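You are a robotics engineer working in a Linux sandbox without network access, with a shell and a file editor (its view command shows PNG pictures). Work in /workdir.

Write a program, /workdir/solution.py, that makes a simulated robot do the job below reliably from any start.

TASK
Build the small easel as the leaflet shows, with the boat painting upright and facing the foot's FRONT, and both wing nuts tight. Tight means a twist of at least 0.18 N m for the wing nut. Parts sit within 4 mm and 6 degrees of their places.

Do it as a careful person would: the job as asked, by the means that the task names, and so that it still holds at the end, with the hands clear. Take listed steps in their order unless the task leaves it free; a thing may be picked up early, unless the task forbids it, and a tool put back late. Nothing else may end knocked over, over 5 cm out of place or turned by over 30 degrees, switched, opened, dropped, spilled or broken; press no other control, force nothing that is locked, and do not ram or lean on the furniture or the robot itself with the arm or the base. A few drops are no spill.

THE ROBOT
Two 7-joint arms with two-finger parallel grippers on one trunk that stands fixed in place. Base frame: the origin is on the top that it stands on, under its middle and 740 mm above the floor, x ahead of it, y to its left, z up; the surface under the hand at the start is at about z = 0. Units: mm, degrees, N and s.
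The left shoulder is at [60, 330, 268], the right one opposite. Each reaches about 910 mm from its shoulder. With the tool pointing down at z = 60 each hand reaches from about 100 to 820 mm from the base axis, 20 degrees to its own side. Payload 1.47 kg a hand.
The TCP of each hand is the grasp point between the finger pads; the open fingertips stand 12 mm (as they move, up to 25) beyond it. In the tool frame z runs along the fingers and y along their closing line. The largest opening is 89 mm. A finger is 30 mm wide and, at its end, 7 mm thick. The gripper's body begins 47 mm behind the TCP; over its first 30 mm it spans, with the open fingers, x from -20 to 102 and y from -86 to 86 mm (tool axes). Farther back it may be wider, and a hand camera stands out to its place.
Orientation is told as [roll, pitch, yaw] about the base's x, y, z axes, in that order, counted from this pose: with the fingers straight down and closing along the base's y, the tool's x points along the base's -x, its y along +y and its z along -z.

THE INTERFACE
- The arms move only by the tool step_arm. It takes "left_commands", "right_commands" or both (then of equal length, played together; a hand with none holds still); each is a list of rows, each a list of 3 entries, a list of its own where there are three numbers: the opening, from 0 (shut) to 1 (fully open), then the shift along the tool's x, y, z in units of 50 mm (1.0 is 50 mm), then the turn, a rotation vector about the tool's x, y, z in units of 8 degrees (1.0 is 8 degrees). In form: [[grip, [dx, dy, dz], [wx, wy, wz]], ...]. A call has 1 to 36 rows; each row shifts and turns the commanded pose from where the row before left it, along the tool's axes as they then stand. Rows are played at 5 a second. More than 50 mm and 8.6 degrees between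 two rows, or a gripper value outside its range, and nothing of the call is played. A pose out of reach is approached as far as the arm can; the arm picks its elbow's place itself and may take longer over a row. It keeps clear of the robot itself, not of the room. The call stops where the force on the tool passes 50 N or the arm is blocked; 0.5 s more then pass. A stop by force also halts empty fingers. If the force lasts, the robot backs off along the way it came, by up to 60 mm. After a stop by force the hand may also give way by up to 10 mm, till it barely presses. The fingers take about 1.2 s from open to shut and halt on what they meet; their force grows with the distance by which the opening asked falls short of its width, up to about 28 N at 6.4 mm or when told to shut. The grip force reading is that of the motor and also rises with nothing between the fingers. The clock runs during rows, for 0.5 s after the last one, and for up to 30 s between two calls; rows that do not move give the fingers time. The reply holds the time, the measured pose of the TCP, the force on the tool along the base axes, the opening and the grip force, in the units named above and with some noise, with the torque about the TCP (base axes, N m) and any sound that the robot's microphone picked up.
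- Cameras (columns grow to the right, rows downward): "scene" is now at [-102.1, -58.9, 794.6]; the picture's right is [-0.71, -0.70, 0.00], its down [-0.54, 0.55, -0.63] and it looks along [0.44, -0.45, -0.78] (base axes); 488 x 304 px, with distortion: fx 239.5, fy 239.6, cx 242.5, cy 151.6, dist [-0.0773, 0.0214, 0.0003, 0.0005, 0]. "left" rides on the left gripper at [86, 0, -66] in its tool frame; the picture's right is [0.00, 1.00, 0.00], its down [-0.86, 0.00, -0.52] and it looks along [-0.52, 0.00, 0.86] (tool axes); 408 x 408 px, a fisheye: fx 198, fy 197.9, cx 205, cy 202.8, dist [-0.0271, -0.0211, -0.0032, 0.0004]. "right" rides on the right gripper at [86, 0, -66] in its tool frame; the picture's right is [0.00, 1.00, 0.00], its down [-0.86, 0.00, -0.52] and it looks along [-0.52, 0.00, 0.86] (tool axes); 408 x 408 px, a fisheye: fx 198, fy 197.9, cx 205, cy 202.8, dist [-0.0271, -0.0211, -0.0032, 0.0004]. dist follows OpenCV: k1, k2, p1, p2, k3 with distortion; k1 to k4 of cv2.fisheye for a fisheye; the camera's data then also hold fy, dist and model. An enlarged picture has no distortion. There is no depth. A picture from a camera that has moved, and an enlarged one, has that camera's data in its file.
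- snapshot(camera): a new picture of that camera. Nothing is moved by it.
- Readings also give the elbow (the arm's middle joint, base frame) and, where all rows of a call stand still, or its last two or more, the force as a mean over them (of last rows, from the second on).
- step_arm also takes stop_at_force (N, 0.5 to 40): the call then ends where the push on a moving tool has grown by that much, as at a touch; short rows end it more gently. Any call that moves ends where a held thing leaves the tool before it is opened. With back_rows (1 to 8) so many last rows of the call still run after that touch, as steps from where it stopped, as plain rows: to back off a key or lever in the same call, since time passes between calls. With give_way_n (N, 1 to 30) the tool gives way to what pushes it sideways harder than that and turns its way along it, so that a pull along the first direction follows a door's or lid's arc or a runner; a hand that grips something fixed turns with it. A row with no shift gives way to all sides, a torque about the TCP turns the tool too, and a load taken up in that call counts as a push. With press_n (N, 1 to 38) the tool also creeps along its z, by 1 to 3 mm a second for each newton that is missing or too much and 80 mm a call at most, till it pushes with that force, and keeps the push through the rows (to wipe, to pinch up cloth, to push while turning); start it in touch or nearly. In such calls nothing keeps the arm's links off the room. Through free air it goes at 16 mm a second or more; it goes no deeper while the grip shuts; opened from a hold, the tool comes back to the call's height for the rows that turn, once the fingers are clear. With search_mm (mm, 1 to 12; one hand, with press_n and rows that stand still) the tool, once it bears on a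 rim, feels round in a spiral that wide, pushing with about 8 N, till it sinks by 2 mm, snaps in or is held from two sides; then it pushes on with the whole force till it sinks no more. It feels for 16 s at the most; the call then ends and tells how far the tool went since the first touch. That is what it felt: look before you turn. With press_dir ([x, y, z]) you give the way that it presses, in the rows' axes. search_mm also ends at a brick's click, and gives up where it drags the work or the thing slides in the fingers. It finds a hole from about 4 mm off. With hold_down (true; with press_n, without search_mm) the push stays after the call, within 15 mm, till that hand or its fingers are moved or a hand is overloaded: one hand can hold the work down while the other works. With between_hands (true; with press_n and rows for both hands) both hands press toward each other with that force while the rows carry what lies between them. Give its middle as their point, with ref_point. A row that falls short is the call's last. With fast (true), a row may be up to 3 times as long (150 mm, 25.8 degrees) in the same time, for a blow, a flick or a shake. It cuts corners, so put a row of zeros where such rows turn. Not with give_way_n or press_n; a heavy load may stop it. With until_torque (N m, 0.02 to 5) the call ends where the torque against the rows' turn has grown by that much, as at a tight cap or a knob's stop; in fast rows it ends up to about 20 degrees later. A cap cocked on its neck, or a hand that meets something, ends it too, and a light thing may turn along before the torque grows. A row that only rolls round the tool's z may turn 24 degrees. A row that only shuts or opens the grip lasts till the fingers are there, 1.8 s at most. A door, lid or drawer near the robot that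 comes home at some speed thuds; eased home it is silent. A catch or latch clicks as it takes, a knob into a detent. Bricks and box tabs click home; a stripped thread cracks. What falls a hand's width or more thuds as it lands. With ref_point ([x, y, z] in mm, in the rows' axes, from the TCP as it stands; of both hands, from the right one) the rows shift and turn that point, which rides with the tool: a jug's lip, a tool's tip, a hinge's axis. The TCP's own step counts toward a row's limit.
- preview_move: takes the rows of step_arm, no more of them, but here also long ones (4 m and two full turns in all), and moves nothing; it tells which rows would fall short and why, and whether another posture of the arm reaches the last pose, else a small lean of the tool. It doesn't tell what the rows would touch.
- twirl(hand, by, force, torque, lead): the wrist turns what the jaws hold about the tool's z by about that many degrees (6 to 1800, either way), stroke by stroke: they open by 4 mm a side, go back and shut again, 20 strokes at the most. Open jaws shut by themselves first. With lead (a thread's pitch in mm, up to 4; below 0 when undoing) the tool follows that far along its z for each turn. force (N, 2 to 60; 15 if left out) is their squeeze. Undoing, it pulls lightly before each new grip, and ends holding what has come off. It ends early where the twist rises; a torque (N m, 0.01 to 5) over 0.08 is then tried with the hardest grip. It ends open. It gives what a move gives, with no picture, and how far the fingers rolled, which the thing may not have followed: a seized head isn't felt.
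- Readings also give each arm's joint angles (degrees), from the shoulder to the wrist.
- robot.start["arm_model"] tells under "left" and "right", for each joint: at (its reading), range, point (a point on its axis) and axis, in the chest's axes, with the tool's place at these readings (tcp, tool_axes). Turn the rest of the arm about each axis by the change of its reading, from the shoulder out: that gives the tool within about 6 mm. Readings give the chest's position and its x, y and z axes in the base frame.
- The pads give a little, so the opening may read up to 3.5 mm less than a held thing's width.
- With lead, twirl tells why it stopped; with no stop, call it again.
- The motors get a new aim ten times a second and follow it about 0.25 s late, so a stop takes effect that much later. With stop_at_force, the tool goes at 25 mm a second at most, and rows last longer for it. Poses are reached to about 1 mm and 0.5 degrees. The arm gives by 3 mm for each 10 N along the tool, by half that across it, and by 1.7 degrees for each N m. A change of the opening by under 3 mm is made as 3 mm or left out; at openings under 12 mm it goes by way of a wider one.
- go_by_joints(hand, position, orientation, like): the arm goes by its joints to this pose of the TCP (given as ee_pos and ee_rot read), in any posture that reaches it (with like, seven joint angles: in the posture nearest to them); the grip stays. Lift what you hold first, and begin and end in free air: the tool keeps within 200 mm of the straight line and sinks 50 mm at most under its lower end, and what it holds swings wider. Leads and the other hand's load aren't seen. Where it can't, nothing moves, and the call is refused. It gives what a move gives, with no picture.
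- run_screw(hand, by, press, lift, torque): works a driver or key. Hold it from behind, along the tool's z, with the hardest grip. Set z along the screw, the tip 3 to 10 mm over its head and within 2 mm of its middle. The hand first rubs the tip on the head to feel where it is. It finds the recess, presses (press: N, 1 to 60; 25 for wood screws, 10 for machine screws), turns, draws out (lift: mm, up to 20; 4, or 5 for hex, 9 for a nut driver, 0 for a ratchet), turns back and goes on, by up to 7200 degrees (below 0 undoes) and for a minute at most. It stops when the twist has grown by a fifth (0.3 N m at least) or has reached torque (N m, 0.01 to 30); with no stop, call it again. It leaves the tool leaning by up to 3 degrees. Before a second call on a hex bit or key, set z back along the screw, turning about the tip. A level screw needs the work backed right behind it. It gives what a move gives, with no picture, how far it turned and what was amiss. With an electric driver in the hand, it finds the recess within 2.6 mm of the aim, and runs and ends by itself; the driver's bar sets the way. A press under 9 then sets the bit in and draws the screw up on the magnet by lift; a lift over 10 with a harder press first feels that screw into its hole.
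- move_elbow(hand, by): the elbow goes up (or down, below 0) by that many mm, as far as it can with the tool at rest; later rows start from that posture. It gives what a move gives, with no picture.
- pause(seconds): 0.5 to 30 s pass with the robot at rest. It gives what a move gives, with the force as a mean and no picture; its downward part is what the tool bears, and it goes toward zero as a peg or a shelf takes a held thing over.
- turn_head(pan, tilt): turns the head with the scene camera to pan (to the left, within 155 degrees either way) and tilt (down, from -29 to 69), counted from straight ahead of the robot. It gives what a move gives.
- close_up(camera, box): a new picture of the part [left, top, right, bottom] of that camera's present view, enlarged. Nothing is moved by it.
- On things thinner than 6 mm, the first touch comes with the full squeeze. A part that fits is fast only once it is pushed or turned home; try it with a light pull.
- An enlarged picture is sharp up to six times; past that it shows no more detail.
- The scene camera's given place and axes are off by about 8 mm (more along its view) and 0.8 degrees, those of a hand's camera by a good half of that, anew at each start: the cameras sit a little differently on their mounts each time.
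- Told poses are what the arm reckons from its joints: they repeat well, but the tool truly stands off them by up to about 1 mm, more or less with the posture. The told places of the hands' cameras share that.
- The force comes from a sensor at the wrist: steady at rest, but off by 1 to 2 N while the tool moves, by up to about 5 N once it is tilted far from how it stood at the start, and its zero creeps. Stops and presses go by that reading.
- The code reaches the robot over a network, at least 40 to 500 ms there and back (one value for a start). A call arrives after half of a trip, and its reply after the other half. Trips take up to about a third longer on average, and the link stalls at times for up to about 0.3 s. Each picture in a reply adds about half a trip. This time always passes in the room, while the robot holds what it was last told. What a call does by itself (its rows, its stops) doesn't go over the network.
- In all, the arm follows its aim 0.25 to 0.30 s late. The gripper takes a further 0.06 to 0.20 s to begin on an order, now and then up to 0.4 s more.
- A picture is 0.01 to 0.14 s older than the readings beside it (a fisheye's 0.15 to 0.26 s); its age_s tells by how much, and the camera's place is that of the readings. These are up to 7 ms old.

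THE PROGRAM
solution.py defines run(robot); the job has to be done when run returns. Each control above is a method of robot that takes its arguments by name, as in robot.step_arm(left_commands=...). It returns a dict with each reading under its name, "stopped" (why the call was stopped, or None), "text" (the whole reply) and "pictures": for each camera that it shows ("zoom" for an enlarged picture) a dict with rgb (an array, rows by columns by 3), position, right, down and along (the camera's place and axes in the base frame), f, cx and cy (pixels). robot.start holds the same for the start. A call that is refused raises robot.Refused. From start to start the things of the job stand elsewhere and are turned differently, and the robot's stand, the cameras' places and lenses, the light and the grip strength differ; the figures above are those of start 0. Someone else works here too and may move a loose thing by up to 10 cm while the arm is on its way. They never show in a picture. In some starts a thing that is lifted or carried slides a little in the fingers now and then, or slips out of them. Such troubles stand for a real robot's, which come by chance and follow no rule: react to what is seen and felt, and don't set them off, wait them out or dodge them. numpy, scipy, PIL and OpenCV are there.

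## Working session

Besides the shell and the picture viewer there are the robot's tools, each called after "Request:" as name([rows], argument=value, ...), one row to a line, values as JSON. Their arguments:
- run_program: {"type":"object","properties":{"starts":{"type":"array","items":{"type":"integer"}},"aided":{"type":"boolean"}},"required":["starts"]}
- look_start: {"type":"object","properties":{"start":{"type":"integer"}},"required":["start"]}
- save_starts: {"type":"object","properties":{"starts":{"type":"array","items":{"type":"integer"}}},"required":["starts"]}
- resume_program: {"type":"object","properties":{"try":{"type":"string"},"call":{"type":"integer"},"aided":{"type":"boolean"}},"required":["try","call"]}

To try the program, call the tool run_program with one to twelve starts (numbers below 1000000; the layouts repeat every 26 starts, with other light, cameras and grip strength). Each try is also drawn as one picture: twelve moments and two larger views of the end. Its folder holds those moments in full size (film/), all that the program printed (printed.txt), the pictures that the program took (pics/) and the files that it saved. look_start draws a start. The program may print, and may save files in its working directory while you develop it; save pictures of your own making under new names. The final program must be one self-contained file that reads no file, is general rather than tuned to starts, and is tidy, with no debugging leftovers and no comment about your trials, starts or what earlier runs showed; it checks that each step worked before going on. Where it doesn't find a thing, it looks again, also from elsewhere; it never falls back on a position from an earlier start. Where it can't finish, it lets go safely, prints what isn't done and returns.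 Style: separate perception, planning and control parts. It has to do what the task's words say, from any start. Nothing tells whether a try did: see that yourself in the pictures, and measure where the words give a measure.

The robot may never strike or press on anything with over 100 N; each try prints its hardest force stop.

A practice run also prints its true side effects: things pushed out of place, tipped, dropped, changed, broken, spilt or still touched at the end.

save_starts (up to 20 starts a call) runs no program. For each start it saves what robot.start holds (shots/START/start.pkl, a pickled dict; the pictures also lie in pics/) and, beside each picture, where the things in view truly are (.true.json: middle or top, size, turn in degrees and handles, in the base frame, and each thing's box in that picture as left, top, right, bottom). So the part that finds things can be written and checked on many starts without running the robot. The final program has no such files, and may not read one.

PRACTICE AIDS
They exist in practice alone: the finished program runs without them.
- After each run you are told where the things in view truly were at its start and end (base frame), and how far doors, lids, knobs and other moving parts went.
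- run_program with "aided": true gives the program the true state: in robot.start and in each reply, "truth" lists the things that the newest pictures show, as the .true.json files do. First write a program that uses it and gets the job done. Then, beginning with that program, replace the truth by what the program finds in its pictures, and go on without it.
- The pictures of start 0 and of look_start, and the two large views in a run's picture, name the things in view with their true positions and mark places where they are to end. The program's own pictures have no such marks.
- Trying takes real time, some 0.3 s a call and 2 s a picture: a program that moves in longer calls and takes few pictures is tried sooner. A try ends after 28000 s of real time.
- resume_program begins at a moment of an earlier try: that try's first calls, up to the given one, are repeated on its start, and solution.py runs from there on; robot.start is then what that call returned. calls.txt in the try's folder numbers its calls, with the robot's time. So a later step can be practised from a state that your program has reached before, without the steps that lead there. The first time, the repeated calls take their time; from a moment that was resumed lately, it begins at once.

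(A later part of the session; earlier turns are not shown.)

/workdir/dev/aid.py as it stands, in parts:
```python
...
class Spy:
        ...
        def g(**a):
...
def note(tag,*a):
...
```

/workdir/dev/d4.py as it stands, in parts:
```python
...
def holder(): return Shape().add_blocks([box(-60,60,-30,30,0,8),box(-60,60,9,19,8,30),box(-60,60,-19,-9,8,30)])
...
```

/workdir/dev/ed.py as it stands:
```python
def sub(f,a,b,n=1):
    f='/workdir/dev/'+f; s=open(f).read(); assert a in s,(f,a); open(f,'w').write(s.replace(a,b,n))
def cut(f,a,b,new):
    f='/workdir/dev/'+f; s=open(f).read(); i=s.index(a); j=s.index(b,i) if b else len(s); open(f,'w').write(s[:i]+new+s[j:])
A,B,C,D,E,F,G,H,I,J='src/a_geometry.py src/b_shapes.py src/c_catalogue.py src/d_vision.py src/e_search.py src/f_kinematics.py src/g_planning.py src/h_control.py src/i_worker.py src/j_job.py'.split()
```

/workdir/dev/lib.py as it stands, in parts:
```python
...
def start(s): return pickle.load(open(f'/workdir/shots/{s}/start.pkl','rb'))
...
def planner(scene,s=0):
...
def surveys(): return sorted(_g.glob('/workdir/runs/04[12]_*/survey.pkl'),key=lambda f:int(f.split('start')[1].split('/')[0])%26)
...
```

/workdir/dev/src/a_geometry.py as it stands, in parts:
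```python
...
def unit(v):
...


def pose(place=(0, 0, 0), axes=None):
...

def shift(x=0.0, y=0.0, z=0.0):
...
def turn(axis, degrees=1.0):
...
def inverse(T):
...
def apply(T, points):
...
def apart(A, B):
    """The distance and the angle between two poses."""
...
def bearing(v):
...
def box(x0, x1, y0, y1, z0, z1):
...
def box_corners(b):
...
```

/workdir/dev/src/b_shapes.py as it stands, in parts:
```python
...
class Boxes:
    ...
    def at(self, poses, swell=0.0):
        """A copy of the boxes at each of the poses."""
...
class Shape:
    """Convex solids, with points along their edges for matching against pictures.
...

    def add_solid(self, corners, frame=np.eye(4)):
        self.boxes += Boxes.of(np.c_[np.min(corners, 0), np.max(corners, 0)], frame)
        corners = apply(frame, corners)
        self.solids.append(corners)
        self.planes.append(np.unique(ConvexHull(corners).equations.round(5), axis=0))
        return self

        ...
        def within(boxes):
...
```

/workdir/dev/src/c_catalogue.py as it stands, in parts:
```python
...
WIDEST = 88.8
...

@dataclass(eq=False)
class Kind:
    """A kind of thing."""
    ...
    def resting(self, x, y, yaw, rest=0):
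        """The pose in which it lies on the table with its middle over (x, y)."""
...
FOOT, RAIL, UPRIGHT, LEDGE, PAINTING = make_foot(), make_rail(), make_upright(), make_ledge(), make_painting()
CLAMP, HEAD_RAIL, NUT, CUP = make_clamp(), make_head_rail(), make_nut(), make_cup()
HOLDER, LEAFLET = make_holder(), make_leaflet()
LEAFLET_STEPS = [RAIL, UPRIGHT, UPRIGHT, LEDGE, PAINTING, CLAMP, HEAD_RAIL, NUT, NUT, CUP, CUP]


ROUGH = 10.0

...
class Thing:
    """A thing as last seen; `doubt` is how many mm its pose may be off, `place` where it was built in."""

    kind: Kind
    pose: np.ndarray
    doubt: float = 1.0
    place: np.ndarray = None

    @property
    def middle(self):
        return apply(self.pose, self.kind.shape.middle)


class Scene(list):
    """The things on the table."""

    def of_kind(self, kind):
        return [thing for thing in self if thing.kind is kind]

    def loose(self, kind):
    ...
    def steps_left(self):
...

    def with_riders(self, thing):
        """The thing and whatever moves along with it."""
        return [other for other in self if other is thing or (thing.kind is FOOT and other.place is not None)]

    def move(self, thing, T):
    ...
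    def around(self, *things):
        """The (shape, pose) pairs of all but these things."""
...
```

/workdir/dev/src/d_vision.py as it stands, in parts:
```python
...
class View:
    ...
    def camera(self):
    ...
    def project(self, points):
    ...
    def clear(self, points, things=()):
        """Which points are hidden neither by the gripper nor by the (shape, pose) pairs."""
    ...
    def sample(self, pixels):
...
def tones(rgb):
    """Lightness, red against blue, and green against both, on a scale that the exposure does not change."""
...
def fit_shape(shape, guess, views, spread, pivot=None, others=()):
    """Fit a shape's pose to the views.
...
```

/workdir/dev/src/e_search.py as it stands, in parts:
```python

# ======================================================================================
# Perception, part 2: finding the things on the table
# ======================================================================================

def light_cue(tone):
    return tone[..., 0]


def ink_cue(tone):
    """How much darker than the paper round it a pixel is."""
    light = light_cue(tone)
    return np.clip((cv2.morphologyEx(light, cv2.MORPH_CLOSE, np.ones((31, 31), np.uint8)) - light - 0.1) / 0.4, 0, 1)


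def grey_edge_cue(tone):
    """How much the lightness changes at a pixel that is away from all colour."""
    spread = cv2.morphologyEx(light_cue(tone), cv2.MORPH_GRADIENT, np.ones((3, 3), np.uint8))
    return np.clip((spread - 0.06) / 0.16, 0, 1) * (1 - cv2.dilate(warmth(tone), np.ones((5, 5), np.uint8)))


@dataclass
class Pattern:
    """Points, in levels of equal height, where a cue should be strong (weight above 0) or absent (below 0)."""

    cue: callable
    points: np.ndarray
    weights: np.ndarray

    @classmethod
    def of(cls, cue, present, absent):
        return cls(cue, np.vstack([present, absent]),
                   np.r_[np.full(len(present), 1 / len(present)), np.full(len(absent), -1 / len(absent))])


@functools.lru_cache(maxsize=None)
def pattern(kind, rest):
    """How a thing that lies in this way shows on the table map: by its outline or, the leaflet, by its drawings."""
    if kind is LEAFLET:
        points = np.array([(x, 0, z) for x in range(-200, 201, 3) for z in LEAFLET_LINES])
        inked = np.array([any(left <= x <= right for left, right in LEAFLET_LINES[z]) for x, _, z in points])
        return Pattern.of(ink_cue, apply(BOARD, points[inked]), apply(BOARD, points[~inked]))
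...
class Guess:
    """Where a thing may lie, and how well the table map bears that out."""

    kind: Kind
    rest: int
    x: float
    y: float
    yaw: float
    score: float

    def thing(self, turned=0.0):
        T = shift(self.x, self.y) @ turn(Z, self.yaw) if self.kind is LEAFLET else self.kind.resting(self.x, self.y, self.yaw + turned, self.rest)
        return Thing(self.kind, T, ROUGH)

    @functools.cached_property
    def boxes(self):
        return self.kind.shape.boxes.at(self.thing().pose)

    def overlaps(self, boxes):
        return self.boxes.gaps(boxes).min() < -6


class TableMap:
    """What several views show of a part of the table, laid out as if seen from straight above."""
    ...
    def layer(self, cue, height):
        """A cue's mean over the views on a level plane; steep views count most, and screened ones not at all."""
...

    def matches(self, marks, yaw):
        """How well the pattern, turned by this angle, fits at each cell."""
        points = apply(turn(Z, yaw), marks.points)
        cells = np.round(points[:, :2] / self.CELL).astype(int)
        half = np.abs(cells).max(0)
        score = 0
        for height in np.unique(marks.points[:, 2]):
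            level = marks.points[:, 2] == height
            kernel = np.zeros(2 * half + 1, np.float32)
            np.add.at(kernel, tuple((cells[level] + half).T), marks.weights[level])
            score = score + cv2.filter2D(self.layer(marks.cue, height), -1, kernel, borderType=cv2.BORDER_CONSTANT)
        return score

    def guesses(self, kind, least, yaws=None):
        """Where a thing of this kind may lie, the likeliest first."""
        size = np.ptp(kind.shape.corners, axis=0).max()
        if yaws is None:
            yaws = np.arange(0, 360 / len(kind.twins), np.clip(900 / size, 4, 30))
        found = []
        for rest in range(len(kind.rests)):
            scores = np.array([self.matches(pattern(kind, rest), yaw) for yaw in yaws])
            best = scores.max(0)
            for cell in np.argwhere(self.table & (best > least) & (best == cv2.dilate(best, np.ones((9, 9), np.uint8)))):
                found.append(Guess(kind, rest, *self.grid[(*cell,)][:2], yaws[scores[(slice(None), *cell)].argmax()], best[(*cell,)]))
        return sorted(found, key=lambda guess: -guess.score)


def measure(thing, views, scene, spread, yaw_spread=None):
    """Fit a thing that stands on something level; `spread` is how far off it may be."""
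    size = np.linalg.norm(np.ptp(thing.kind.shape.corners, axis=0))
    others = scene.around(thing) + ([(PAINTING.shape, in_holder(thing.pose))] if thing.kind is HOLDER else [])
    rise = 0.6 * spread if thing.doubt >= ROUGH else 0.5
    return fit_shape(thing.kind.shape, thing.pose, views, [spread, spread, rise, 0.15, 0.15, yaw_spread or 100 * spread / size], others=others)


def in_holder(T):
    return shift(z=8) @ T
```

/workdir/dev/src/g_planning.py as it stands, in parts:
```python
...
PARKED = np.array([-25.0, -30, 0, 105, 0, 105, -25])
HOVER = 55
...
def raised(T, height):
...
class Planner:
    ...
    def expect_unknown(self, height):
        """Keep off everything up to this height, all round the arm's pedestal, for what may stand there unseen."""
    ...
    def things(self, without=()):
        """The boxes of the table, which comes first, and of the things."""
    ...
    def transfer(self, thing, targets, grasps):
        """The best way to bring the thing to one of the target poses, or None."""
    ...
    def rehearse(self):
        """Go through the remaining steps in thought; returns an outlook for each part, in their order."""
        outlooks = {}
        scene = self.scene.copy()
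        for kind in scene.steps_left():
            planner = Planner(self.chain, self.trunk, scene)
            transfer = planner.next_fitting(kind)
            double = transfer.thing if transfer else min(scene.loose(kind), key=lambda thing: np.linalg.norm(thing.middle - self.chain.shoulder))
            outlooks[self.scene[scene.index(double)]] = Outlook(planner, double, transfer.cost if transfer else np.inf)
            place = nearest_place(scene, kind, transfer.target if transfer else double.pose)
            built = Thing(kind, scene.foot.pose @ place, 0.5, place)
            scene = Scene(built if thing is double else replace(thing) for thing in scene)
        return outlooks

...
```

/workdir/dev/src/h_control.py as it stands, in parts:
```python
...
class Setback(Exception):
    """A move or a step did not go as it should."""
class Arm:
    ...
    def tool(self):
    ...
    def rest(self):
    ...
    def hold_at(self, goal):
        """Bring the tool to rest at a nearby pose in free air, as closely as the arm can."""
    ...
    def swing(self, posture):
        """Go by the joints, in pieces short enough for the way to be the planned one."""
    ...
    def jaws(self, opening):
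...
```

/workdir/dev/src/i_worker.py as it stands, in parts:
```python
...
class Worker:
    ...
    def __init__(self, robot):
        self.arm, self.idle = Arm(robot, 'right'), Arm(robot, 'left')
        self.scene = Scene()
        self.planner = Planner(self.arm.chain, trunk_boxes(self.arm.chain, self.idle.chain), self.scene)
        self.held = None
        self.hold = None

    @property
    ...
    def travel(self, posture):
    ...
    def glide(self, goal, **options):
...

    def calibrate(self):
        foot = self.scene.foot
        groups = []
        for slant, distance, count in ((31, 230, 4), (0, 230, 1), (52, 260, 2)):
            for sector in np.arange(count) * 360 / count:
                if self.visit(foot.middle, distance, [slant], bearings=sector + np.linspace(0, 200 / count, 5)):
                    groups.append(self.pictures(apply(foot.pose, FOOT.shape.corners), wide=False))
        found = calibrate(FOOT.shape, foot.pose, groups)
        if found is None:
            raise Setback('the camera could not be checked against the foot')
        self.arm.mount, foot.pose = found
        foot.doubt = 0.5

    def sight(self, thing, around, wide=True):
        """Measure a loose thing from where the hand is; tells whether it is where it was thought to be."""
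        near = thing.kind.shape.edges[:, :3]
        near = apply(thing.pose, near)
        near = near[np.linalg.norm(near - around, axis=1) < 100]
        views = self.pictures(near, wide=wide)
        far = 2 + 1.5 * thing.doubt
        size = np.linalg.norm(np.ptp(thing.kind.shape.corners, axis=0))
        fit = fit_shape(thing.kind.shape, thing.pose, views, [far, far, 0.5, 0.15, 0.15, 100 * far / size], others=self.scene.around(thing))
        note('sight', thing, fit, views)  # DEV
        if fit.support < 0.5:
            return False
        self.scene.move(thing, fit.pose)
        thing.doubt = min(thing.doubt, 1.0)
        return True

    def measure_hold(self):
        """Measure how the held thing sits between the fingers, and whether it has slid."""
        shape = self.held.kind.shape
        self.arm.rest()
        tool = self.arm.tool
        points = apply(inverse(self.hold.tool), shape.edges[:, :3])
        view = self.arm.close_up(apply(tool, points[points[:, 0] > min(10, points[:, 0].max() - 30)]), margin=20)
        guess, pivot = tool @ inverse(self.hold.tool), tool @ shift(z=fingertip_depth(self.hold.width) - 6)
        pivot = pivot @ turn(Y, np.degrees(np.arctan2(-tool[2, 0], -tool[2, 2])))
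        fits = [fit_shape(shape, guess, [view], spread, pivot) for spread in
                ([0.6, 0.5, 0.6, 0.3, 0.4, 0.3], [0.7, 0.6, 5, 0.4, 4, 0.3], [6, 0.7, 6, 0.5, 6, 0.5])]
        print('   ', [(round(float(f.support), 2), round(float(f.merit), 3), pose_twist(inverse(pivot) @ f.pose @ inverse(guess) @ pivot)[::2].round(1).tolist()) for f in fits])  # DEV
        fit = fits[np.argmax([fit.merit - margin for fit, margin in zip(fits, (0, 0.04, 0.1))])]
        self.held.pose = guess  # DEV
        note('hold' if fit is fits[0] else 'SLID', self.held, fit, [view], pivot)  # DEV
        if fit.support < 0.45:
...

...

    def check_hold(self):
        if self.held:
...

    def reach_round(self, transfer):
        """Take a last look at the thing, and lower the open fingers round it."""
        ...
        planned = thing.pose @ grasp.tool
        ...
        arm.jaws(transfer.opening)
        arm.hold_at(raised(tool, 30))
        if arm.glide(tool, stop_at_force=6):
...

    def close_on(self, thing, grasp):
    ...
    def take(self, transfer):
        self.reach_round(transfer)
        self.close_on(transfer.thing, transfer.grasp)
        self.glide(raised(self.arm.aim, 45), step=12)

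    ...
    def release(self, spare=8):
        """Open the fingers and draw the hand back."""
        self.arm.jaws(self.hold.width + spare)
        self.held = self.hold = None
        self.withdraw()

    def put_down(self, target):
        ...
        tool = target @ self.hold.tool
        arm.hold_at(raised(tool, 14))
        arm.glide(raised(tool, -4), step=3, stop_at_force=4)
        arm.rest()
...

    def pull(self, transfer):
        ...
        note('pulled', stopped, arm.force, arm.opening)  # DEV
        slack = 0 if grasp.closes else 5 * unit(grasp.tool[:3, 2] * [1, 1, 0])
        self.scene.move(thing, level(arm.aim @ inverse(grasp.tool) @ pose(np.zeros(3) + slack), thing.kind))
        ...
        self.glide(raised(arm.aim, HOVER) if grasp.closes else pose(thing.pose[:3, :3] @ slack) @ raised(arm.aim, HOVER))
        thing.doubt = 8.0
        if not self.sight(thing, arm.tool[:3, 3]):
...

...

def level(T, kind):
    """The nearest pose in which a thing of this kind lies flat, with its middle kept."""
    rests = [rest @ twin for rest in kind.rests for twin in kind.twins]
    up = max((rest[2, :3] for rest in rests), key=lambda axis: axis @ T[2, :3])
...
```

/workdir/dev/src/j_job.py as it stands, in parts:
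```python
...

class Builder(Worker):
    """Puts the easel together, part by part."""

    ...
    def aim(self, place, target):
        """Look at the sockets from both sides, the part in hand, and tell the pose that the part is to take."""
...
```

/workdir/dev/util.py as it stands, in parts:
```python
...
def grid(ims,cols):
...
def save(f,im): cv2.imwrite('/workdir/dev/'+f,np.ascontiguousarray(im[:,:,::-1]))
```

View /workdir/dev/m.png

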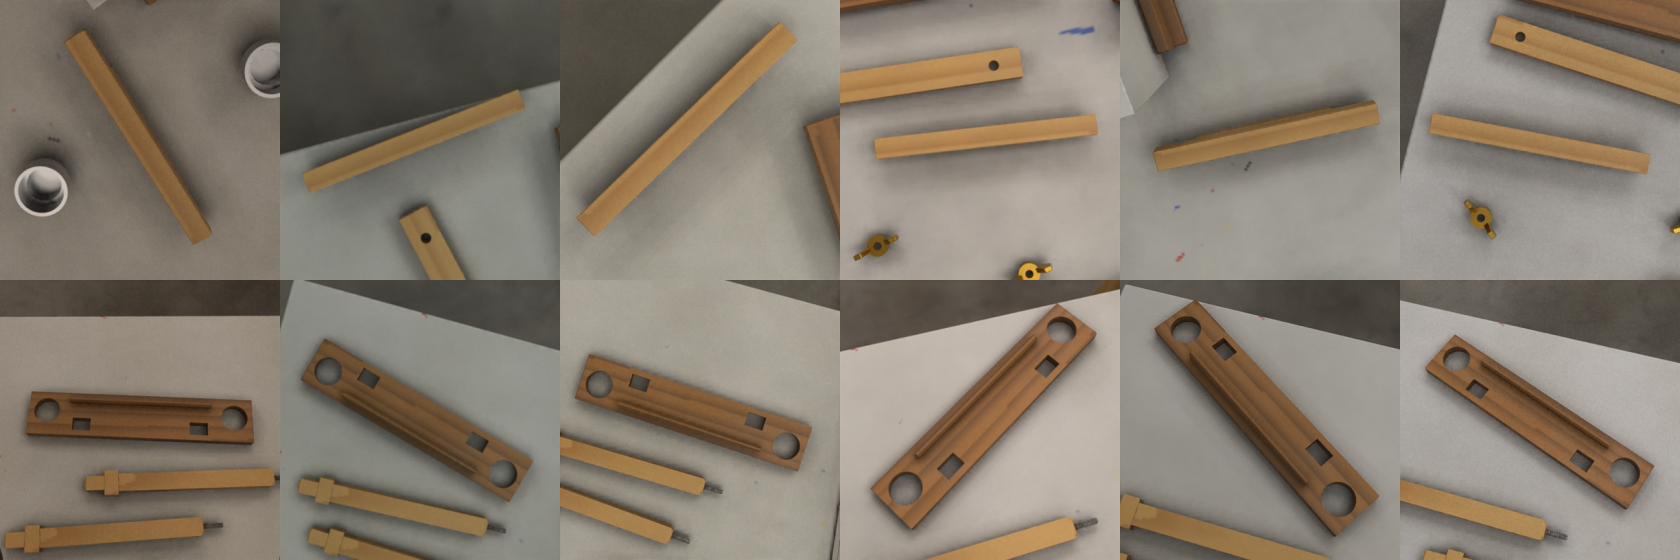

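```bash
cd /workdir/dev; python - <<'E'
from ed import *
cut(E,'def measure(thing',None,'''def in_holder(T):
    return shift(z=8) @ T


def measure(thing, views, scene, spread, yaw_spread=None):
    """Fit a thing that stands on something level; `spread` is how far off it may be."""
    size = np.linalg.norm(np.ptp(thing.kind.shape.corners, axis=0))
    others = scene.around(thing) + ([(PAINTING.shape, in_holder(thing.pose))] if thing.kind is HOLDER else [])
    rise = 0.6 * spread if thing.doubt >= ROUGH else 0.5
    spreads = [spread, spread, rise, 0.15, 0.15, yaw_spread or 100 * spread / size]
    return fit_shape(thing.kind.shape, thing.pose, views, spreads, others=others)


def picture_faces_front(T, views, scene):
    """Whether the painting's blue side is the one that this pose takes for its front; None if neither is in sight."""
    blues = []
    for side in (-1, 1):
        points = apply(T, list(itertools.product(range(-60, 61, 15), [side * 8.5], range(30, 101, 10))))
        blue = [0.0]
        for view in views:
            pixels = view.project(points)
            seen = view.within(pixels) & (unit(view.camera[:3, 3] - points) @ T[:3, 1] * side > 0.2)
            seen[seen] = view.clear(points[seen], [pair for pair in scene.around() if pair[0] is not PAINTING.shape])
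            if seen.sum() > 20:
                blue.append(np.mean(tones(view.sample(pixels[seen]))[:, 1] < -0.2))
        blues.append(max(blue))
    return blues[0] > blues[1] if abs(blues[0] - blues[1]) > 0.3 else None


def leaflet_near(thing, views):
    """The leaflet's pose, measured anew round this one; None if the views do not bear it out."""
    x, y, yaw = *thing.pose[:2, 3], bearing(thing.pose[:3, 0])
    found = TableMap(views, box(x - 300, x + 300, y - 300, y + 300, 0, 0)).guesses(LEAFLET, 0.42, yaw + np.arange(-6, 7))
    return found[0].thing().pose if found else None


def recognise(rivals, views, scene):
    """Of the guesses for one spot, the thing that close views bear out best; or None."""
    best, highest = None, 0
    for guess in rivals:
        for turned in range(0, 360, 45 if guess.kind is NUT else 180):
            thing = guess.thing(turned)
            fit = measure(thing, views, scene, 8, 18 if guess.kind is NUT else None)
            merit = fit.merit + 0.5 * guess.score - 0.08 * (guess.rest > 0)
            if fit.support > (0.7 if guess.kind in WOODEN else 0.55) and merit > highest:
                best, highest = replace(thing, pose=fit.pose), merit
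    print('   recognise', [(g.kind.name, g.rest, round(float(g.score), 2)) for g in rivals][:3], '-> none') if best is None else None  # DEV
    return best
''')
sub(E,'''    @functools.cached_property
    def boxes(self):''','''    @functools.cached_property
    def boxes(self):''')
sub(C,'''LEAFLET_STEPS = [RAIL, UPRIGHT, UPRIGHT, LEDGE, PAINTING, CLAMP, HEAD_RAIL, NUT, NUT, CUP, CUP]
''','''LEAFLET_STEPS = [RAIL, UPRIGHT, UPRIGHT, LEDGE, PAINTING, CLAMP, HEAD_RAIL, NUT, NUT, CUP, CUP]
INVENTORY = [LEAFLET, FOOT, HOLDER] + LEAFLET_STEPS
WOODEN = (FOOT, LEDGE, CLAMP, UPRIGHT, HEAD_RAIL, RAIL)
''')
sub(C,'''    def with_riders(self''','''    def missing(self):
        return [kind for kind in dict.fromkeys(INVENTORY) if len(self.of_kind(kind)) < INVENTORY.count(kind)]

    def with_riders(self''')
sub(G,'''        for kind in scene.steps_left():
            planner''','''        for kind in itertools.takewhile(lambda kind: scene.loose(kind), scene.steps_left()):
            planner''')
# worker
cut(I,'    def calibrate(self):','    def sight(self','')
cut(I,'    def sight(self','    def measure_hold','''    def sight(self, thing, around, wide=True):
        """Measure a thing from where the hand is; tells whether it is about where it was thought to be."""
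        near = apply(thing.pose, thing.kind.shape.edges[:, :3])
        views = self.pictures(near[np.linalg.norm(near - around, axis=1) < 100], wide=wide)
        fit = measure(thing, views, self.scene, 2 + 1.5 * thing.doubt)
        note('sight', thing, fit, views)  # DEV
        if fit.support < 0.5:
            return False
        self.scene.move(thing, fit.pose)
        thing.doubt = min(thing.doubt, 1.0)
        return True

''')
sub(I,'''        self.held = None
        self.hold = None
''','''        self.held = self.hold = None
        self.way_back = None
''')
cut(I,'    def check_hold(self):','    def reach_round','''    @property
    def holding(self):
        return self.held is not None and -4 < self.arm.opening - self.hold.width < 2.5

    def check_hold(self):
        if self.held:
            self.held.pose = self.arm.tool @ inverse(self.hold.tool)
            if not self.holding:
                raise Setback(f'the {self.held.kind.name} is not between the fingers')

''')
sub(I,'''        self.close_on(transfer.thing, transfer.grasp)
''','''        self.way_back = transfer.hover, transfer.thing.pose
        self.close_on(transfer.thing, transfer.grasp)
''')
sub(I,'arm.hold_at(raised(tool, 14))','arm.hold_at(raised(tool, 30))')
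sub(I,'arm.glide(raised(tool, -4), step=3, stop_at_force=4)','arm.glide(raised(tool, -4), step=4, stop_at_force=4)')
cut(I,'        slack = 0 if grasp.closes','        thing.doubt = 8.0','''        slack = pose(unit(grasp.tool[:3, 2] * [1, 1, 0]) * (0 if grasp.closes else 5))
        self.scene.move(thing, level(arm.aim @ inverse(grasp.tool) @ slack, thing.kind))
        arm.jaws(transfer.opening)
        self.glide(raised(thing.pose @ slack @ inverse(thing.pose) @ arm.aim, HOVER))
''')
sub(I,'''

def level(T, kind):''','''
    def free_hand(self):
        """Lay back what the hand still holds, or else just open it and draw it back."""
        self.arm.rest()
        self.arm.aim = self.arm.tool
        if self.holding and self.way_back:
            (hover, target), self.way_back = self.way_back, None
            self.travel(hover)
            self.put_down(target)
        elif self.holding:
            self.arm.glide(raised(self.arm.aim, -self.arm.aim[2, 3]), stop_at_force=4)
            self.release()
        elif self.held:
            self.release(0)


def level(T, kind):''')
open('/workdir/dev/src/i_worker2.py','w').write('''

# ======================================================================================
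# Control, part 3: looking round for the things
# ======================================================================================

class Scout(Worker):
    """Finds out where everything is, at the start and again after a setback."""

    TALLEST = 275
    AREA = box(-150, 1050, -1150, 450, 0, 0)
    ROUNDS = [(450, 500, -12, (-30, 0, 35, 65)), (210, 480, 10, (80, 35, -10)), (620, 450, 0, (-42, -17, 8, 33, 58))]
    SEARCHES = [((LEAFLET,), 0.3), (WOODEN, 0.35), ((HOLDER,), 0.12), ((PAINTING,), 0), ((NUT,), 0.3), ((CUP,), 0.25)]

    def __init__(self, robot):
        super().__init__(robot)
        self.calibrated = False
        self.overviews = []
        self.portraits = {}

    def make_room(self):
        """Lift both hands over all that may stand on the table, and park the left arm."""
        for arm, height in ((self.idle, 60), (self.arm, 40)):
            if arm.glide(raised(arm.tool, height), stop_at_force=15):
                raise Setback('a hand met something on its way up')
            if arm is self.idle:
                arm.swing(PARKED)

    def survey(self):
        """Look over the table from above, round by round, till nothing is missing."""
        self.planner.expect_unknown(self.TALLEST)
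        self.overviews = []
        self.arm.jaws(WIDEST)
        for number, (reach, distance, slant, bearings) in enumerate(self.ROUNDS):
            for way in bearings:
                target = (self.arm.chain.shoulder + apply(turn(Z, way), reach * X)) * [1, 1, 0]
                if self.visit(target, distance, [slant], bearings=way + np.array([180, 160, 200])):
                    self.overviews += self.pictures()
            if not number:
                self.forget_what_moved()
            for kinds, least in self.SEARCHES:
                self.search(kinds, least)
            if not self.scene.missing():
                break
        if {LEAFLET, FOOT, HOLDER} & set(self.scene.missing()):
            raise Setback('not in sight: ' + ', '.join(kind.name for kind in self.scene.missing()))
        self.planner.expect_unknown(0)
        if not self.calibrated:
            self.calibrate()
        self.refine()

    def portray(self, things):
        """A wide and a close picture from high above the first of the things."""
        if not self.visit(things[0].middle * [1, 1, 0], 460, (-20, 0, 15, -35)):
            return []
        views = self.pictures(np.vstack([apply(thing.pose, thing.kind.shape.corners) for thing in things]))
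        self.overviews.append(views[0])
        return views

    def forget_what_moved(self):
        for thing in [thing for thing in self.scene if thing.kind is not LEAFLET and thing.place is None]:
            fit = measure(thing, self.overviews, self.scene, 2.5)
            if fit.support < 0.7 or apart(fit.pose, thing.pose)[0] > 4:
                print('doubtful', thing.kind.name, round(fit.support, 2))  # DEV
                fit = measure(thing, self.portray([thing]), self.scene, 5)
                if fit.support > 0.7:
                    self.scene.move(thing, fit.pose)
                elif thing.kind is not FOOT or not any(other.place is not None for other in self.scene):
                    self.scene.remove(thing)

    def candidates(self, kinds, least):
        if kinds == [PAINTING]:
            return [Guess(PAINTING, 0, *holder.pose[:2, 3], bearing(holder.pose[:3, 0]), 1.0, 8.0) for holder in self.scene.of_kind(HOLDER)]
        screens = [(thing.kind.shape, thing.pose) for thing in self.scene if thing.middle[2] > 40 or thing.kind is FOOT]
        table = TableMap(self.overviews, self.AREA, screens)
        return sorted((guess for kind in kinds for guess in table.guesses(kind, least)), key=lambda guess: -guess.score)

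    def search(self, kinds, least):
        """Look closely at the likeliest spots for those of the kinds that are missing."""
        kinds = [kind for kind in kinds if kind in self.scene.missing()]
        guesses = self.candidates(kinds, least) if kinds else []
        misses = 0
        while misses < 4:
            taken = self.planner.trunk[:3].at(np.eye(4), 20) + self.planner.things(self.scene.of_kind(HOLDER) if kinds == [PAINTING] else ())[1:]
            first = next((guess for guess in guesses if guess.kind in self.scene.missing() and not guess.overlaps(taken)), None)
            if first is None:
                return
            near = [guess for guess in guesses if guess.kind in self.scene.missing() and guess.overlaps(first.boxes)]
            rivals = list({(guess.kind, guess.rest): guess for guess in reversed(near)}.values())
            views = self.portray([guess.thing() for guess in [first] + rivals])
            thing = self.identify(rivals, views)
            if thing:
                self.scene.append(thing)
                self.portraits[thing] = views
            else:
                guesses = [guess for guess in guesses if guess not in near]
                misses += 1

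    def identify(self, rivals, views):
        if rivals[0].kind is LEAFLET:
            found = leaflet_near(rivals[0].thing(), self.overviews)
            return None if found is None else Thing(LEAFLET, found, ROUGH)
        thing = recognise(rivals, views, self.scene)
        if thing and thing.kind is PAINTING:
            for side in (0, -1, 1):
                if side and self.visit(thing.middle, 430, (35, 25), bearings=bearing(side * thing.pose[:3, 1]) + np.array([0, -30, 30, -55, 55])):
                    self.overviews += self.pictures()
                in_front = picture_faces_front(thing.pose, self.overviews, self.scene)
                if in_front is not None:
                    return replace(thing, pose=thing.pose @ turn(Z, 0 if in_front else 180))
            return None
        return thing

    def calibrate(self):
        """Find how the camera sits on its mount, by looking at the foot from all round."""
        foot = self.scene.foot
        groups = []
        for slant, distance, count in ((31, 230, 4), (0, 230, 1), (52, 260, 2)):
            for sector in np.arange(count) * 360 / count:
                if self.visit(foot.middle, distance, [slant], bearings=sector + np.linspace(0, 200 / count, 5)):
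                    groups.append(self.pictures(apply(foot.pose, FOOT.shape.corners), wide=False))
        found = calibrate(FOOT.shape, foot.pose, groups)
        if found is None:
            raise Setback('the camera could not be checked against the foot')
        self.arm.mount, foot.pose = found
        foot.doubt = 0.5
        self.calibrated = True

    def refine(self):
        """Measure the newly found things again in their pictures, now with the camera's true place."""
        for view in self.overviews + sum(self.portraits.values(), []):
            view.mount = self.arm.mount
        for thing in [thing for thing in self.scene if thing.doubt >= ROUGH]:
            if thing.kind is LEAFLET:
                found = leaflet_near(thing, self.overviews)
                if found is not None:
                    thing.pose, thing.doubt = found, 5.0
            else:
                lowest = apply(thing.pose, thing.kind.shape.corners)[:, 2].min()
                thing.pose, thing.doubt = raised(level(thing.pose, thing.kind), 8 * (thing.kind is PAINTING) - lowest), 1.5
                thing.pose = measure(thing, self.portraits[thing], self.scene, 7).pose
''')
sub(E,'''    score: float

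    def thing(self, turned=0.0):
        T = shift(self.x, self.y) @ turn(Z, self.yaw) if self.kind is LEAFLET else self.kind.resting(self.x, self.y, self.yaw + turned, self.rest)
        return Thing(self.kind, T, ROUGH)
''','''    score: float
    height: float = 0.0

    def thing(self, turned=0.0):
        if self.kind is LEAFLET:
            return Thing(LEAFLET, shift(self.x, self.y) @ turn(Z, self.yaw), ROUGH)
        return Thing(self.kind, shift(z=self.height) @ self.kind.resting(self.x, self.y, self.yaw + turned, self.rest), ROUGH)
''')
sub(E,'@dataclass\nclass Guess','@dataclass(eq=False)\nclass Guess')
sub(J,'class Builder(Worker)','class Builder(Scout)')
E
cat > ts.py <<'E'
# offline survey with stored views
from lib import *
from multiprocessing import Pool
import io,contextlib
class R: pass
class Fake(Scout):
    def __init__(s,d):
        r=R(); r.start=start(d['start']%26); Scout.__init__(s,r); s.d=d; s.arm.jaws=lambda o:None; s.it=iter(d['inner']); s.false=0; s.n=0
    def visit(s,target,distance,slants,**k):
        s.cur=None
        if distance==500: s.cur=[next(s.it)]
        elif distance==450: s.cur=[min(s.d['outer'],key=lambda v:np.linalg.norm(v.camera[:2,3]-target[:2]))]; print('outer')
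        elif distance==460:
            s.n+=1
            k,T,vs=min(s.d['close'],key=lambda c:np.linalg.norm(apply(c[1],c[0].shape.middle)[:2]-target[:2]))
            if np.linalg.norm(apply(T,k.shape.middle)[:2]-target[:2])<45: s.cur=vs
            else: print('false look',target.round())
        else: print('visit',distance)
        return s.cur is not None
    def pictures(s,*a,**k): return s.cur
    def calibrate(s): s.arm.mount=s.d['mount']; s.calibrated=True
def job(f):
    d=survey(f); b=Fake(d); t0=time.time(); o=io.StringIO()
    with contextlib.redirect_stdout(o):
        try: b.survey()
        except Setback as e: print(e)
    out=f"{d['start']:4d} n{b.n} missing {[k.name for k in b.scene.missing()]} "
    for t in b.scene:
        k=t.kind; M=pose(k.shape.middle)
        e=min((apart(t.pose@M,u.pose@tw@M) for u in d['things'] if u.kind is k for tw in k.twins),key=sum)
        if e[0]>2.5 or e[1]>(11 if k is CUP else 2): out+=' %s %.1f/%.1f'%(k.name[:5],*e)
    return out+' %ds '%(time.time()-t0)+o.getvalue().replace('\n',';')
cv2.setNumThreads(1)
with Pool(2) as p:
    for o in p.imap(job,surveys()): print(o,flush=True)
E
OMP_NUM_THREADS=1 python ts.py
```

```text
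   0 n14 missing []  leafl 3.2/1.0 22s 
  27 n15 missing []  leafl 4.1/1.0 24s false look [ 171. -580.    0.];   recognise [('wing nut', 1, 0.61), ('wing nut', 0, 0.73)] -> none;
  54 n16 missing []  24s false look [ 504. -856.    0.];   recognise [('holder', 0, 0.34)] -> none;false look [ 189. -598.    0.];   recognise [('wing nut', 1, 0.66), ('wing nut', 0, 0.69)] -> none;
  81 n16 missing []  leafl 5.8/0.0 23s false look [ 183. -655.    0.];   recognise [('wing nut', 1, 0.59), ('wing nut', 0, 0.79)] -> none;false look [-132.   -1.    0.];   recognise [('dipper cup', 0, 0.78)] -> none;
 108 n28 missing []  leafl 4.5/1.0 wing  7.3/90.5 26s false look [ 153. -691.    0.];   recognise [('holder', 0, 0.38)] -> none;false look [  69. -640.    0.];   recognise [('holder', 0, 0.31)] -> none;false look [ 216. -655.    0.];   recognise [('wing nut', 1, 0.67), ('wing nut', 0, 0.75)] -> none;false look [ 132. -535.    0.];   recognise [('wing nut', 0, 0.74)] -> none;false look [ 135. -595.    0.];   recognise [('wing nut', 0, 0.57), ('wing nut', 1, 0.66)] -> none;false look [ 132. -547.    0.];   recognise [('wing nut', 1, 0.63)] -> none;false look [-87. 422.   0.];   recognise [('dipper cup', 0, 0.55)] -> none;visit 480;visit 480;visit 480;false look [ 216. -655.    0.];   recognise [('wing nut', 1, 0.67), ('wing nut', 0, 0.75)] -> none;false look [ 132. -535.    0.];   recognise [('wing nut', 0, 0.71)] -> none;false look [ 135. -595.    0.];   recognise [('wing nut', 0, 0.57), ('wing nut', 1, 0.66)] -> none;false look [ 132. -547.    0.];   recognise [('wing nut', 1, 0.63)] -> none;outer;outer;outer;outer;outer;false look [ 216. -655.    0.];   recognise [('wing nut', 1, 0.67), ('wing nut', 0, 0.75)] -> none;false look [ 132. -535.    0.];   recognise [('wing nut', 0, 0.71)] ->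 none;false look [ 135. -595.    0.];   recognise [('wing nut', 0, 0.57), ('wing nut', 1, 0.66)] -> none;
  31 n16 missing []  leafl 7.3/1.0 24s false look [ 198. -691.    0.];   recognise [('holder', 0, 0.43)] -> none;false look [ 198. -643.    0.];   recognise [('wing nut', 1, 0.7)] -> none;
  58 n15 missing []  leafl 4.2/0.0 24s false look [ 177. -643.    0.];   recognise [('holder', 0, 0.36)] -> none;
  85 n14 missing []  leafl 2.8/0.0 23s 
   8 n14 missing []  leafl 5.1/0.0 uprig 3.0/0.4 uprig 2.5/0.4 23s 
 113 n16 missing []  23s false look [ 216. -634.    0.];   recognise [('wing nut', 1, 0.63), ('wing nut', 0, 0.76)] -> none;false look [ 495. -913.    0.];   recognise [('wing nut', 0, 0.58), ('wing nut', 1, 0.63)] -> none;
  36 n19 missing []  leafl 4.5/0.0 23s false look [-108. -364.    0.];   recognise [('holder', 0, 0.69)] -> none;false look [ 177. -652.    0.];   recognise [('holder', 0, 0.43)] -> none;false look [-135. -271.    0.];   recognise [('wing nut', 0, 0.68), ('wing nut', 1, 0.76)] -> none;false look [ 201. -604.    0.];   recognise [('wing nut', 1, 0.6), ('wing nut', 0, 0.64)] -> none;false look [ 468. -865.    0.];   recognise [('wing nut', 1, 0.5), ('wing nut', 0, 0.6)] -> none;
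  63 n14 missing []  leafl 5.0/0.0 23s 
  90 n15 missing []  leafl 4.5/0.0 23s false look [   0. -484.    0.];   recognise [('wing nut', 1, 0.58), ('wing nut', 0, 0.71)] -> none;
 117 n14 missing []  leafl 3.6/0.0 ledge 2.8/0.4 24s 
```

```bash
cd /workdir/dev; cat > t2.py <<'E'
from lib import *
rows=[]
for i in (4,10,3):
    d=survey(surveys()[i]); tr=[t for t in d['things'] if t.kind is LEAFLET][0]
    m=TableMap(d['inner']+[vs[0] for k,_,vs in d['close'] if k not in(NUT,CUP)],Scout.AREA,[(LEAFLET.shape,tr.pose)])
    L=m.layer(light_cue,0); print(np.percentile(L,[50,70,85,93]))
    im=np.stack([np.exp(L)/255]*3,-1); im[...,0]+=.5*m.layer(warmth,12); im[...,2]+=.25*m.table
    rows.append((np.clip(im,0,1)[::-1,::-1]*255).astype(np.uint8))
save('m.png',grid(rows,3))
E
python t2.py
```

```text
[4.66 4.95 5.13 5.17]
[4.49 4.76 4.98 5.05]
[4.76 5.11 5.28 5.34]
```

View /workdir/dev/m.png

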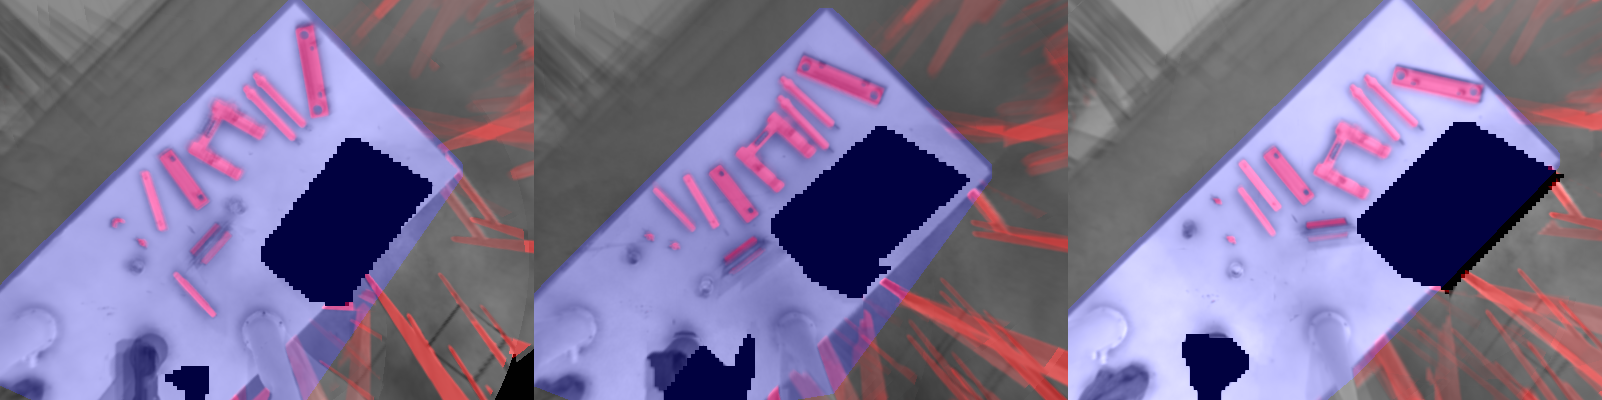

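```bash
cd /workdir/dev; python - <<'E'
from ed import *
cut(E,'''    @functools.cached_property
    def table''','    def matches','''    @functools.cached_property
    def table(self):
        """The cells within the outline of the largest light patch, which is the table's top, and those well inside it."""
        light = self.layer(light_cue, 0)
        patches = cv2.morphologyEx(np.uint8(light > np.percentile(light, 93) - 0.27), cv2.MORPH_OPEN, np.ones((5, 5), np.uint8))
        _, labels, sizes, _ = cv2.connectedComponentsWithStats(patches)
        top = np.uint8(labels == 1 + sizes[1:, cv2.CC_STAT_AREA].argmax())
        outline = cv2.dilate(cv2.fillConvexPoly(0 * top, cv2.convexHull(cv2.findNonZero(top)), 1), disc(4))
        return outline, cv2.erode(cv2.dilate(top, disc(20)), disc(24))

''')
sub(E,'''def light_cue''','''def disc(radius):
    return cv2.getStructuringElement(cv2.MORPH_ELLIPSE, (2 * radius + 1, 2 * radius + 1))


def light_cue''')
sub(E,'''        found = []
        for rest''','''        outline, inland = self.table
        plausible = outline if size > 150 else outline * (0.4 + 0.6 * inland)
        found = []
        for rest''')
sub(E,"best = scores.max(0)\n","best = scores.max(0) * plausible\n")
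sub(E,"np.argwhere(self.table & (best > least) & (best == cv2.dilate(best, np.ones((9, 9), np.uint8))))","np.argwhere((best > least) & (best == cv2.dilate(best, disc(5))))")
sub(E,'''    best, highest = None, 0
''','''    best, highest = None, 0
    if rivals[0].kind is NUT:
        rivals = [replace(rivals[0], rest=rest) for rest in range(len(NUT.rests))]
''')
sub('src/i_worker2.py',"((NUT,), 0.3), ((CUP,), 0.25)","((NUT,), 0.2), ((CUP,), 0.2)")
E
OMP_NUM_THREADS=1 python ts.py
```

```text
   0 n14 missing []  leafl 3.2/1.0 23s 
  27 n14 missing []  leafl 4.1/1.0 24s 
  54 n14 missing []  24s 
  81 n15 missing []  leafl 5.8/0.0 23s false look [-138.   -1.    0.];   recognise [('dipper cup', 0, 0.73)] -> none;
 108 n14 missing []  leafl 4.5/1.0 23s 
  31 n21 missing []  leafl 6.4/1.0 27s false look [ 198. -727.    0.];   recognise [('holder', 0, 0.17)] -> none;   recognise [('holder', 0, 0.16)] -> none;visit 480;visit 480;visit 480;false look [ 198. -691.    0.];   recognise [('holder', 0, 0.17)] -> none;false look [ -99. -250.    0.];   recognise [('holder', 0, 0.13)] -> none;   recognise [('holder', 0, 0.14)] -> none;outer;outer;outer;outer;outer;false look [ 198. -691.    0.];   recognise [('holder', 0, 0.17)] -> none;false look [ -99. -250.    0.];   recognise [('holder', 0, 0.13)] -> none;
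  58 n14 missing []  leafl 4.2/0.0 23s 
  85 n14 missing []  leafl 2.8/0.0 22s 
   8 n14 missing []  leafl 5.1/0.0 uprig 3.0/0.4 uprig 2.5/0.4 23s 
 113 n14 missing []  23s 
  36 n15 missing []  leafl 4.5/0.0 21s false look [-135. -268.    0.];   recognise [('wing nut', 0, 0.65), ('wing nut', 1, 0.65)] -> none;
  63 n14 missing []  leafl 5.0/0.0 21s 
  90 n14 missing []  leafl 4.5/0.0 22s 
 117 n14 missing []  leafl 3.6/0.0 ledge 2.8/0.4 22s 
```

```bash
cd /workdir/dev; cat > t2.py <<'E'
from lib import *
rows=[]
for i in (5,6,1,9,10):
    d=survey(surveys()[i]); tr=[t for t in d['things'] if t.kind is LEAFLET][0]; h=[t for t in d['things'] if t.kind is HOLDER][0]
    m=TableMap(d['inner']+[vs[0] for k,_,vs in d['close'] if k in WOODEN+(LEAFLET,)],Scout.AREA,[(LEAFLET.shape,tr.pose)])
    L=m.layer(light_cue,0)
    im=np.stack([np.exp(L)/255]*3,-1); im[...,2]+=.25*m.table[1]; w=np.stack([m.layer(warmth,12)]*3,-1); w2=np.stack([m.layer(warmth,28)]*3,-1)
    c=((h.middle[:2]-Scout.AREA[:2,0])/3).astype(int)
    rows+=[cv2.resize((np.clip(x,0,1)[c[0]-50:c[0]+50,c[1]-50:c[1]+50][::-1,::-1]*255).astype(np.uint8),None,fx=2.4,fy=2.4) for x in (im,w,w2)]
    print(h.middle.round(),[(round(g.x),round(g.y),g.yaw,round(float(g.score),2)) for g in m.guesses(HOLDER,.1) if np.hypot(g.x-h.middle[0],g.y-h.middle[1])<60],bearing(h.pose[:3,0]).round())
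save('m.png',grid(rows,6))
E
python t2.py
```

```text
[ 375. -197.   14.] [(378, -196, np.float64(120.0), 0.14)] 120.0
[ 318. -175.   14.] [(324, -175, np.float64(142.5), 0.22), (339, -145, np.float64(150.0), 0.18)] 147.0
[ 264. -117.   14.] [(264, -112, np.float64(97.5), 0.28), (294, -109, np.float64(97.5), 0.26)] 99.0
[ 296. -165.   14.] [(300, -169, np.float64(105.0), 0.3), (333, -163, np.float64(105.0), 0.26)] 104.0
[ 287. -175.   14.] [(285, -178, np.float64(127.5), 0.31), (309, -160, np.float64(127.5), 0.28)] 127.0
```

View /workdir/dev/m.png

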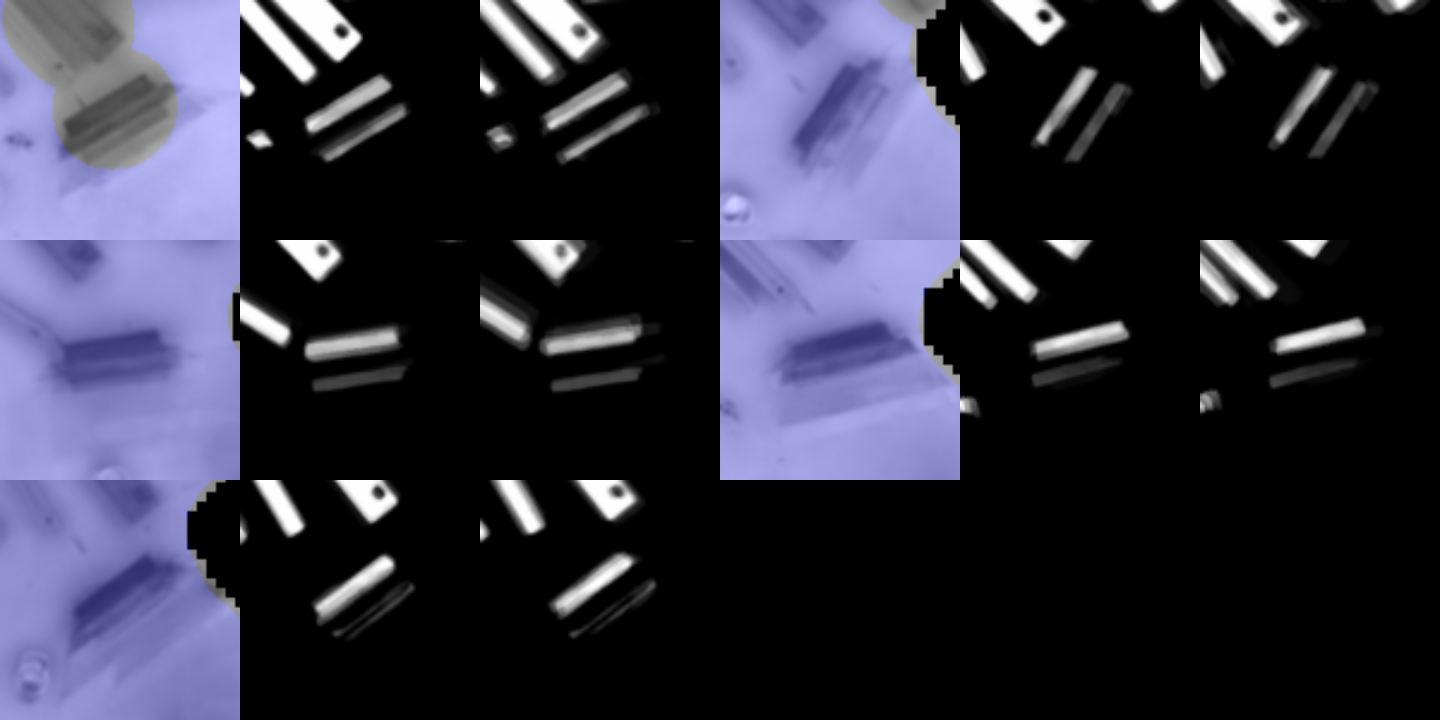

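```bash
cd /workdir/dev; python - <<'E'
from ed import *
S='src/i_worker2.py'
sub(E,"return outline, cv2.erode(cv2.dilate(top, disc(20)), disc(24))","return outline, cv2.erode(cv2.dilate(top, disc(20)), disc(24)) | cv2.erode(outline, disc(30))")
sub(S,'''        self.portraits = {}
''','''        self.portraits = {}
        self.columns = self.planner.trunk[:3]
''')
sub(S,"table = TableMap(self.overviews, self.AREA, screens)","table = TableMap(self.overviews, self.AREA, screens + [(Shape.of(self.columns), np.eye(4))])")
sub(S,"self.planner.trunk[:3].at","self.columns.at")
sub(S,'''            rivals = list({(guess.kind, guess.rest): guess for guess in reversed(near)}.values())
            views = self.portray([guess.thing() for guess in [first] + rivals])''','''            rivals = [guess for guess in near if guess.score > 0.6 * first.score][:10]
            views = self.portray([guess.thing() for guess in rivals])''')
sub(S,"if guess.kind in self.scene.missing() and guess.overlaps(first.boxes)]","if guess.kind in self.scene.missing() and guess.overlaps(first.boxes)\n                    and not guess.overlaps(taken)]")
sub(B,'''    def add_solid(self''','''    @classmethod
    def of(cls, boxes):
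        shape = cls()
        for frame, half in zip(boxes.frames, boxes.halves + boxes.radii[:, None]):
            shape.add_solid(box_corners(np.c_[-half, half]), frame)
        return shape

    def add_solid(self''')
E
OMP_NUM_THREADS=1 python ts.py
```

```text
   0 n14 missing []  leafl 3.2/1.0 23s 
  27 n14 missing []  leafl 4.1/1.0 23s 
  54 n14 missing []  24s 
  81 n14 missing []  leafl 5.8/0.0 22s 
 108 n16 missing []  leafl 4.5/1.0 22s false look [ -90. -268.    0.];   recognise [('dipper cup', 0, 0.67)] -> none;false look [-90. 305.   0.];   recognise [('dipper cup', 0, 0.62)] -> none;
  31 n14 missing []  leafl 7.3/1.0 23s 
  58 n15 missing []  leafl 4.2/0.0 23s false look [-84. 293.   0.];   recognise [('dipper cup', 0, 0.75)] -> none;
  85 n14 missing []  leafl 2.8/0.0 23s 
   8 n14 missing []  leafl 5.1/0.0 uprig 3.0/0.4 uprig 2.5/0.4 23s 
 113 n14 missing []  23s 
  36 n15 missing []  leafl 4.5/0.0 22s false look [ -90. -268.    0.];   recognise [('dipper cup', 0, 0.75)] -> none;
  63 n14 missing []  leafl 5.0/0.0 22s 
  90 n15 missing []  leafl 4.5/0.0 23s false look [-96. 302.   0.];   recognise [('dipper cup', 0, 0.67)] -> none;
 117 n15 missing []  leafl 3.6/0.0 ledge 2.8/0.4 22s false look [-84. 293.   0.];   recognise [('dipper cup', 0, 0.7)] -> none;
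```

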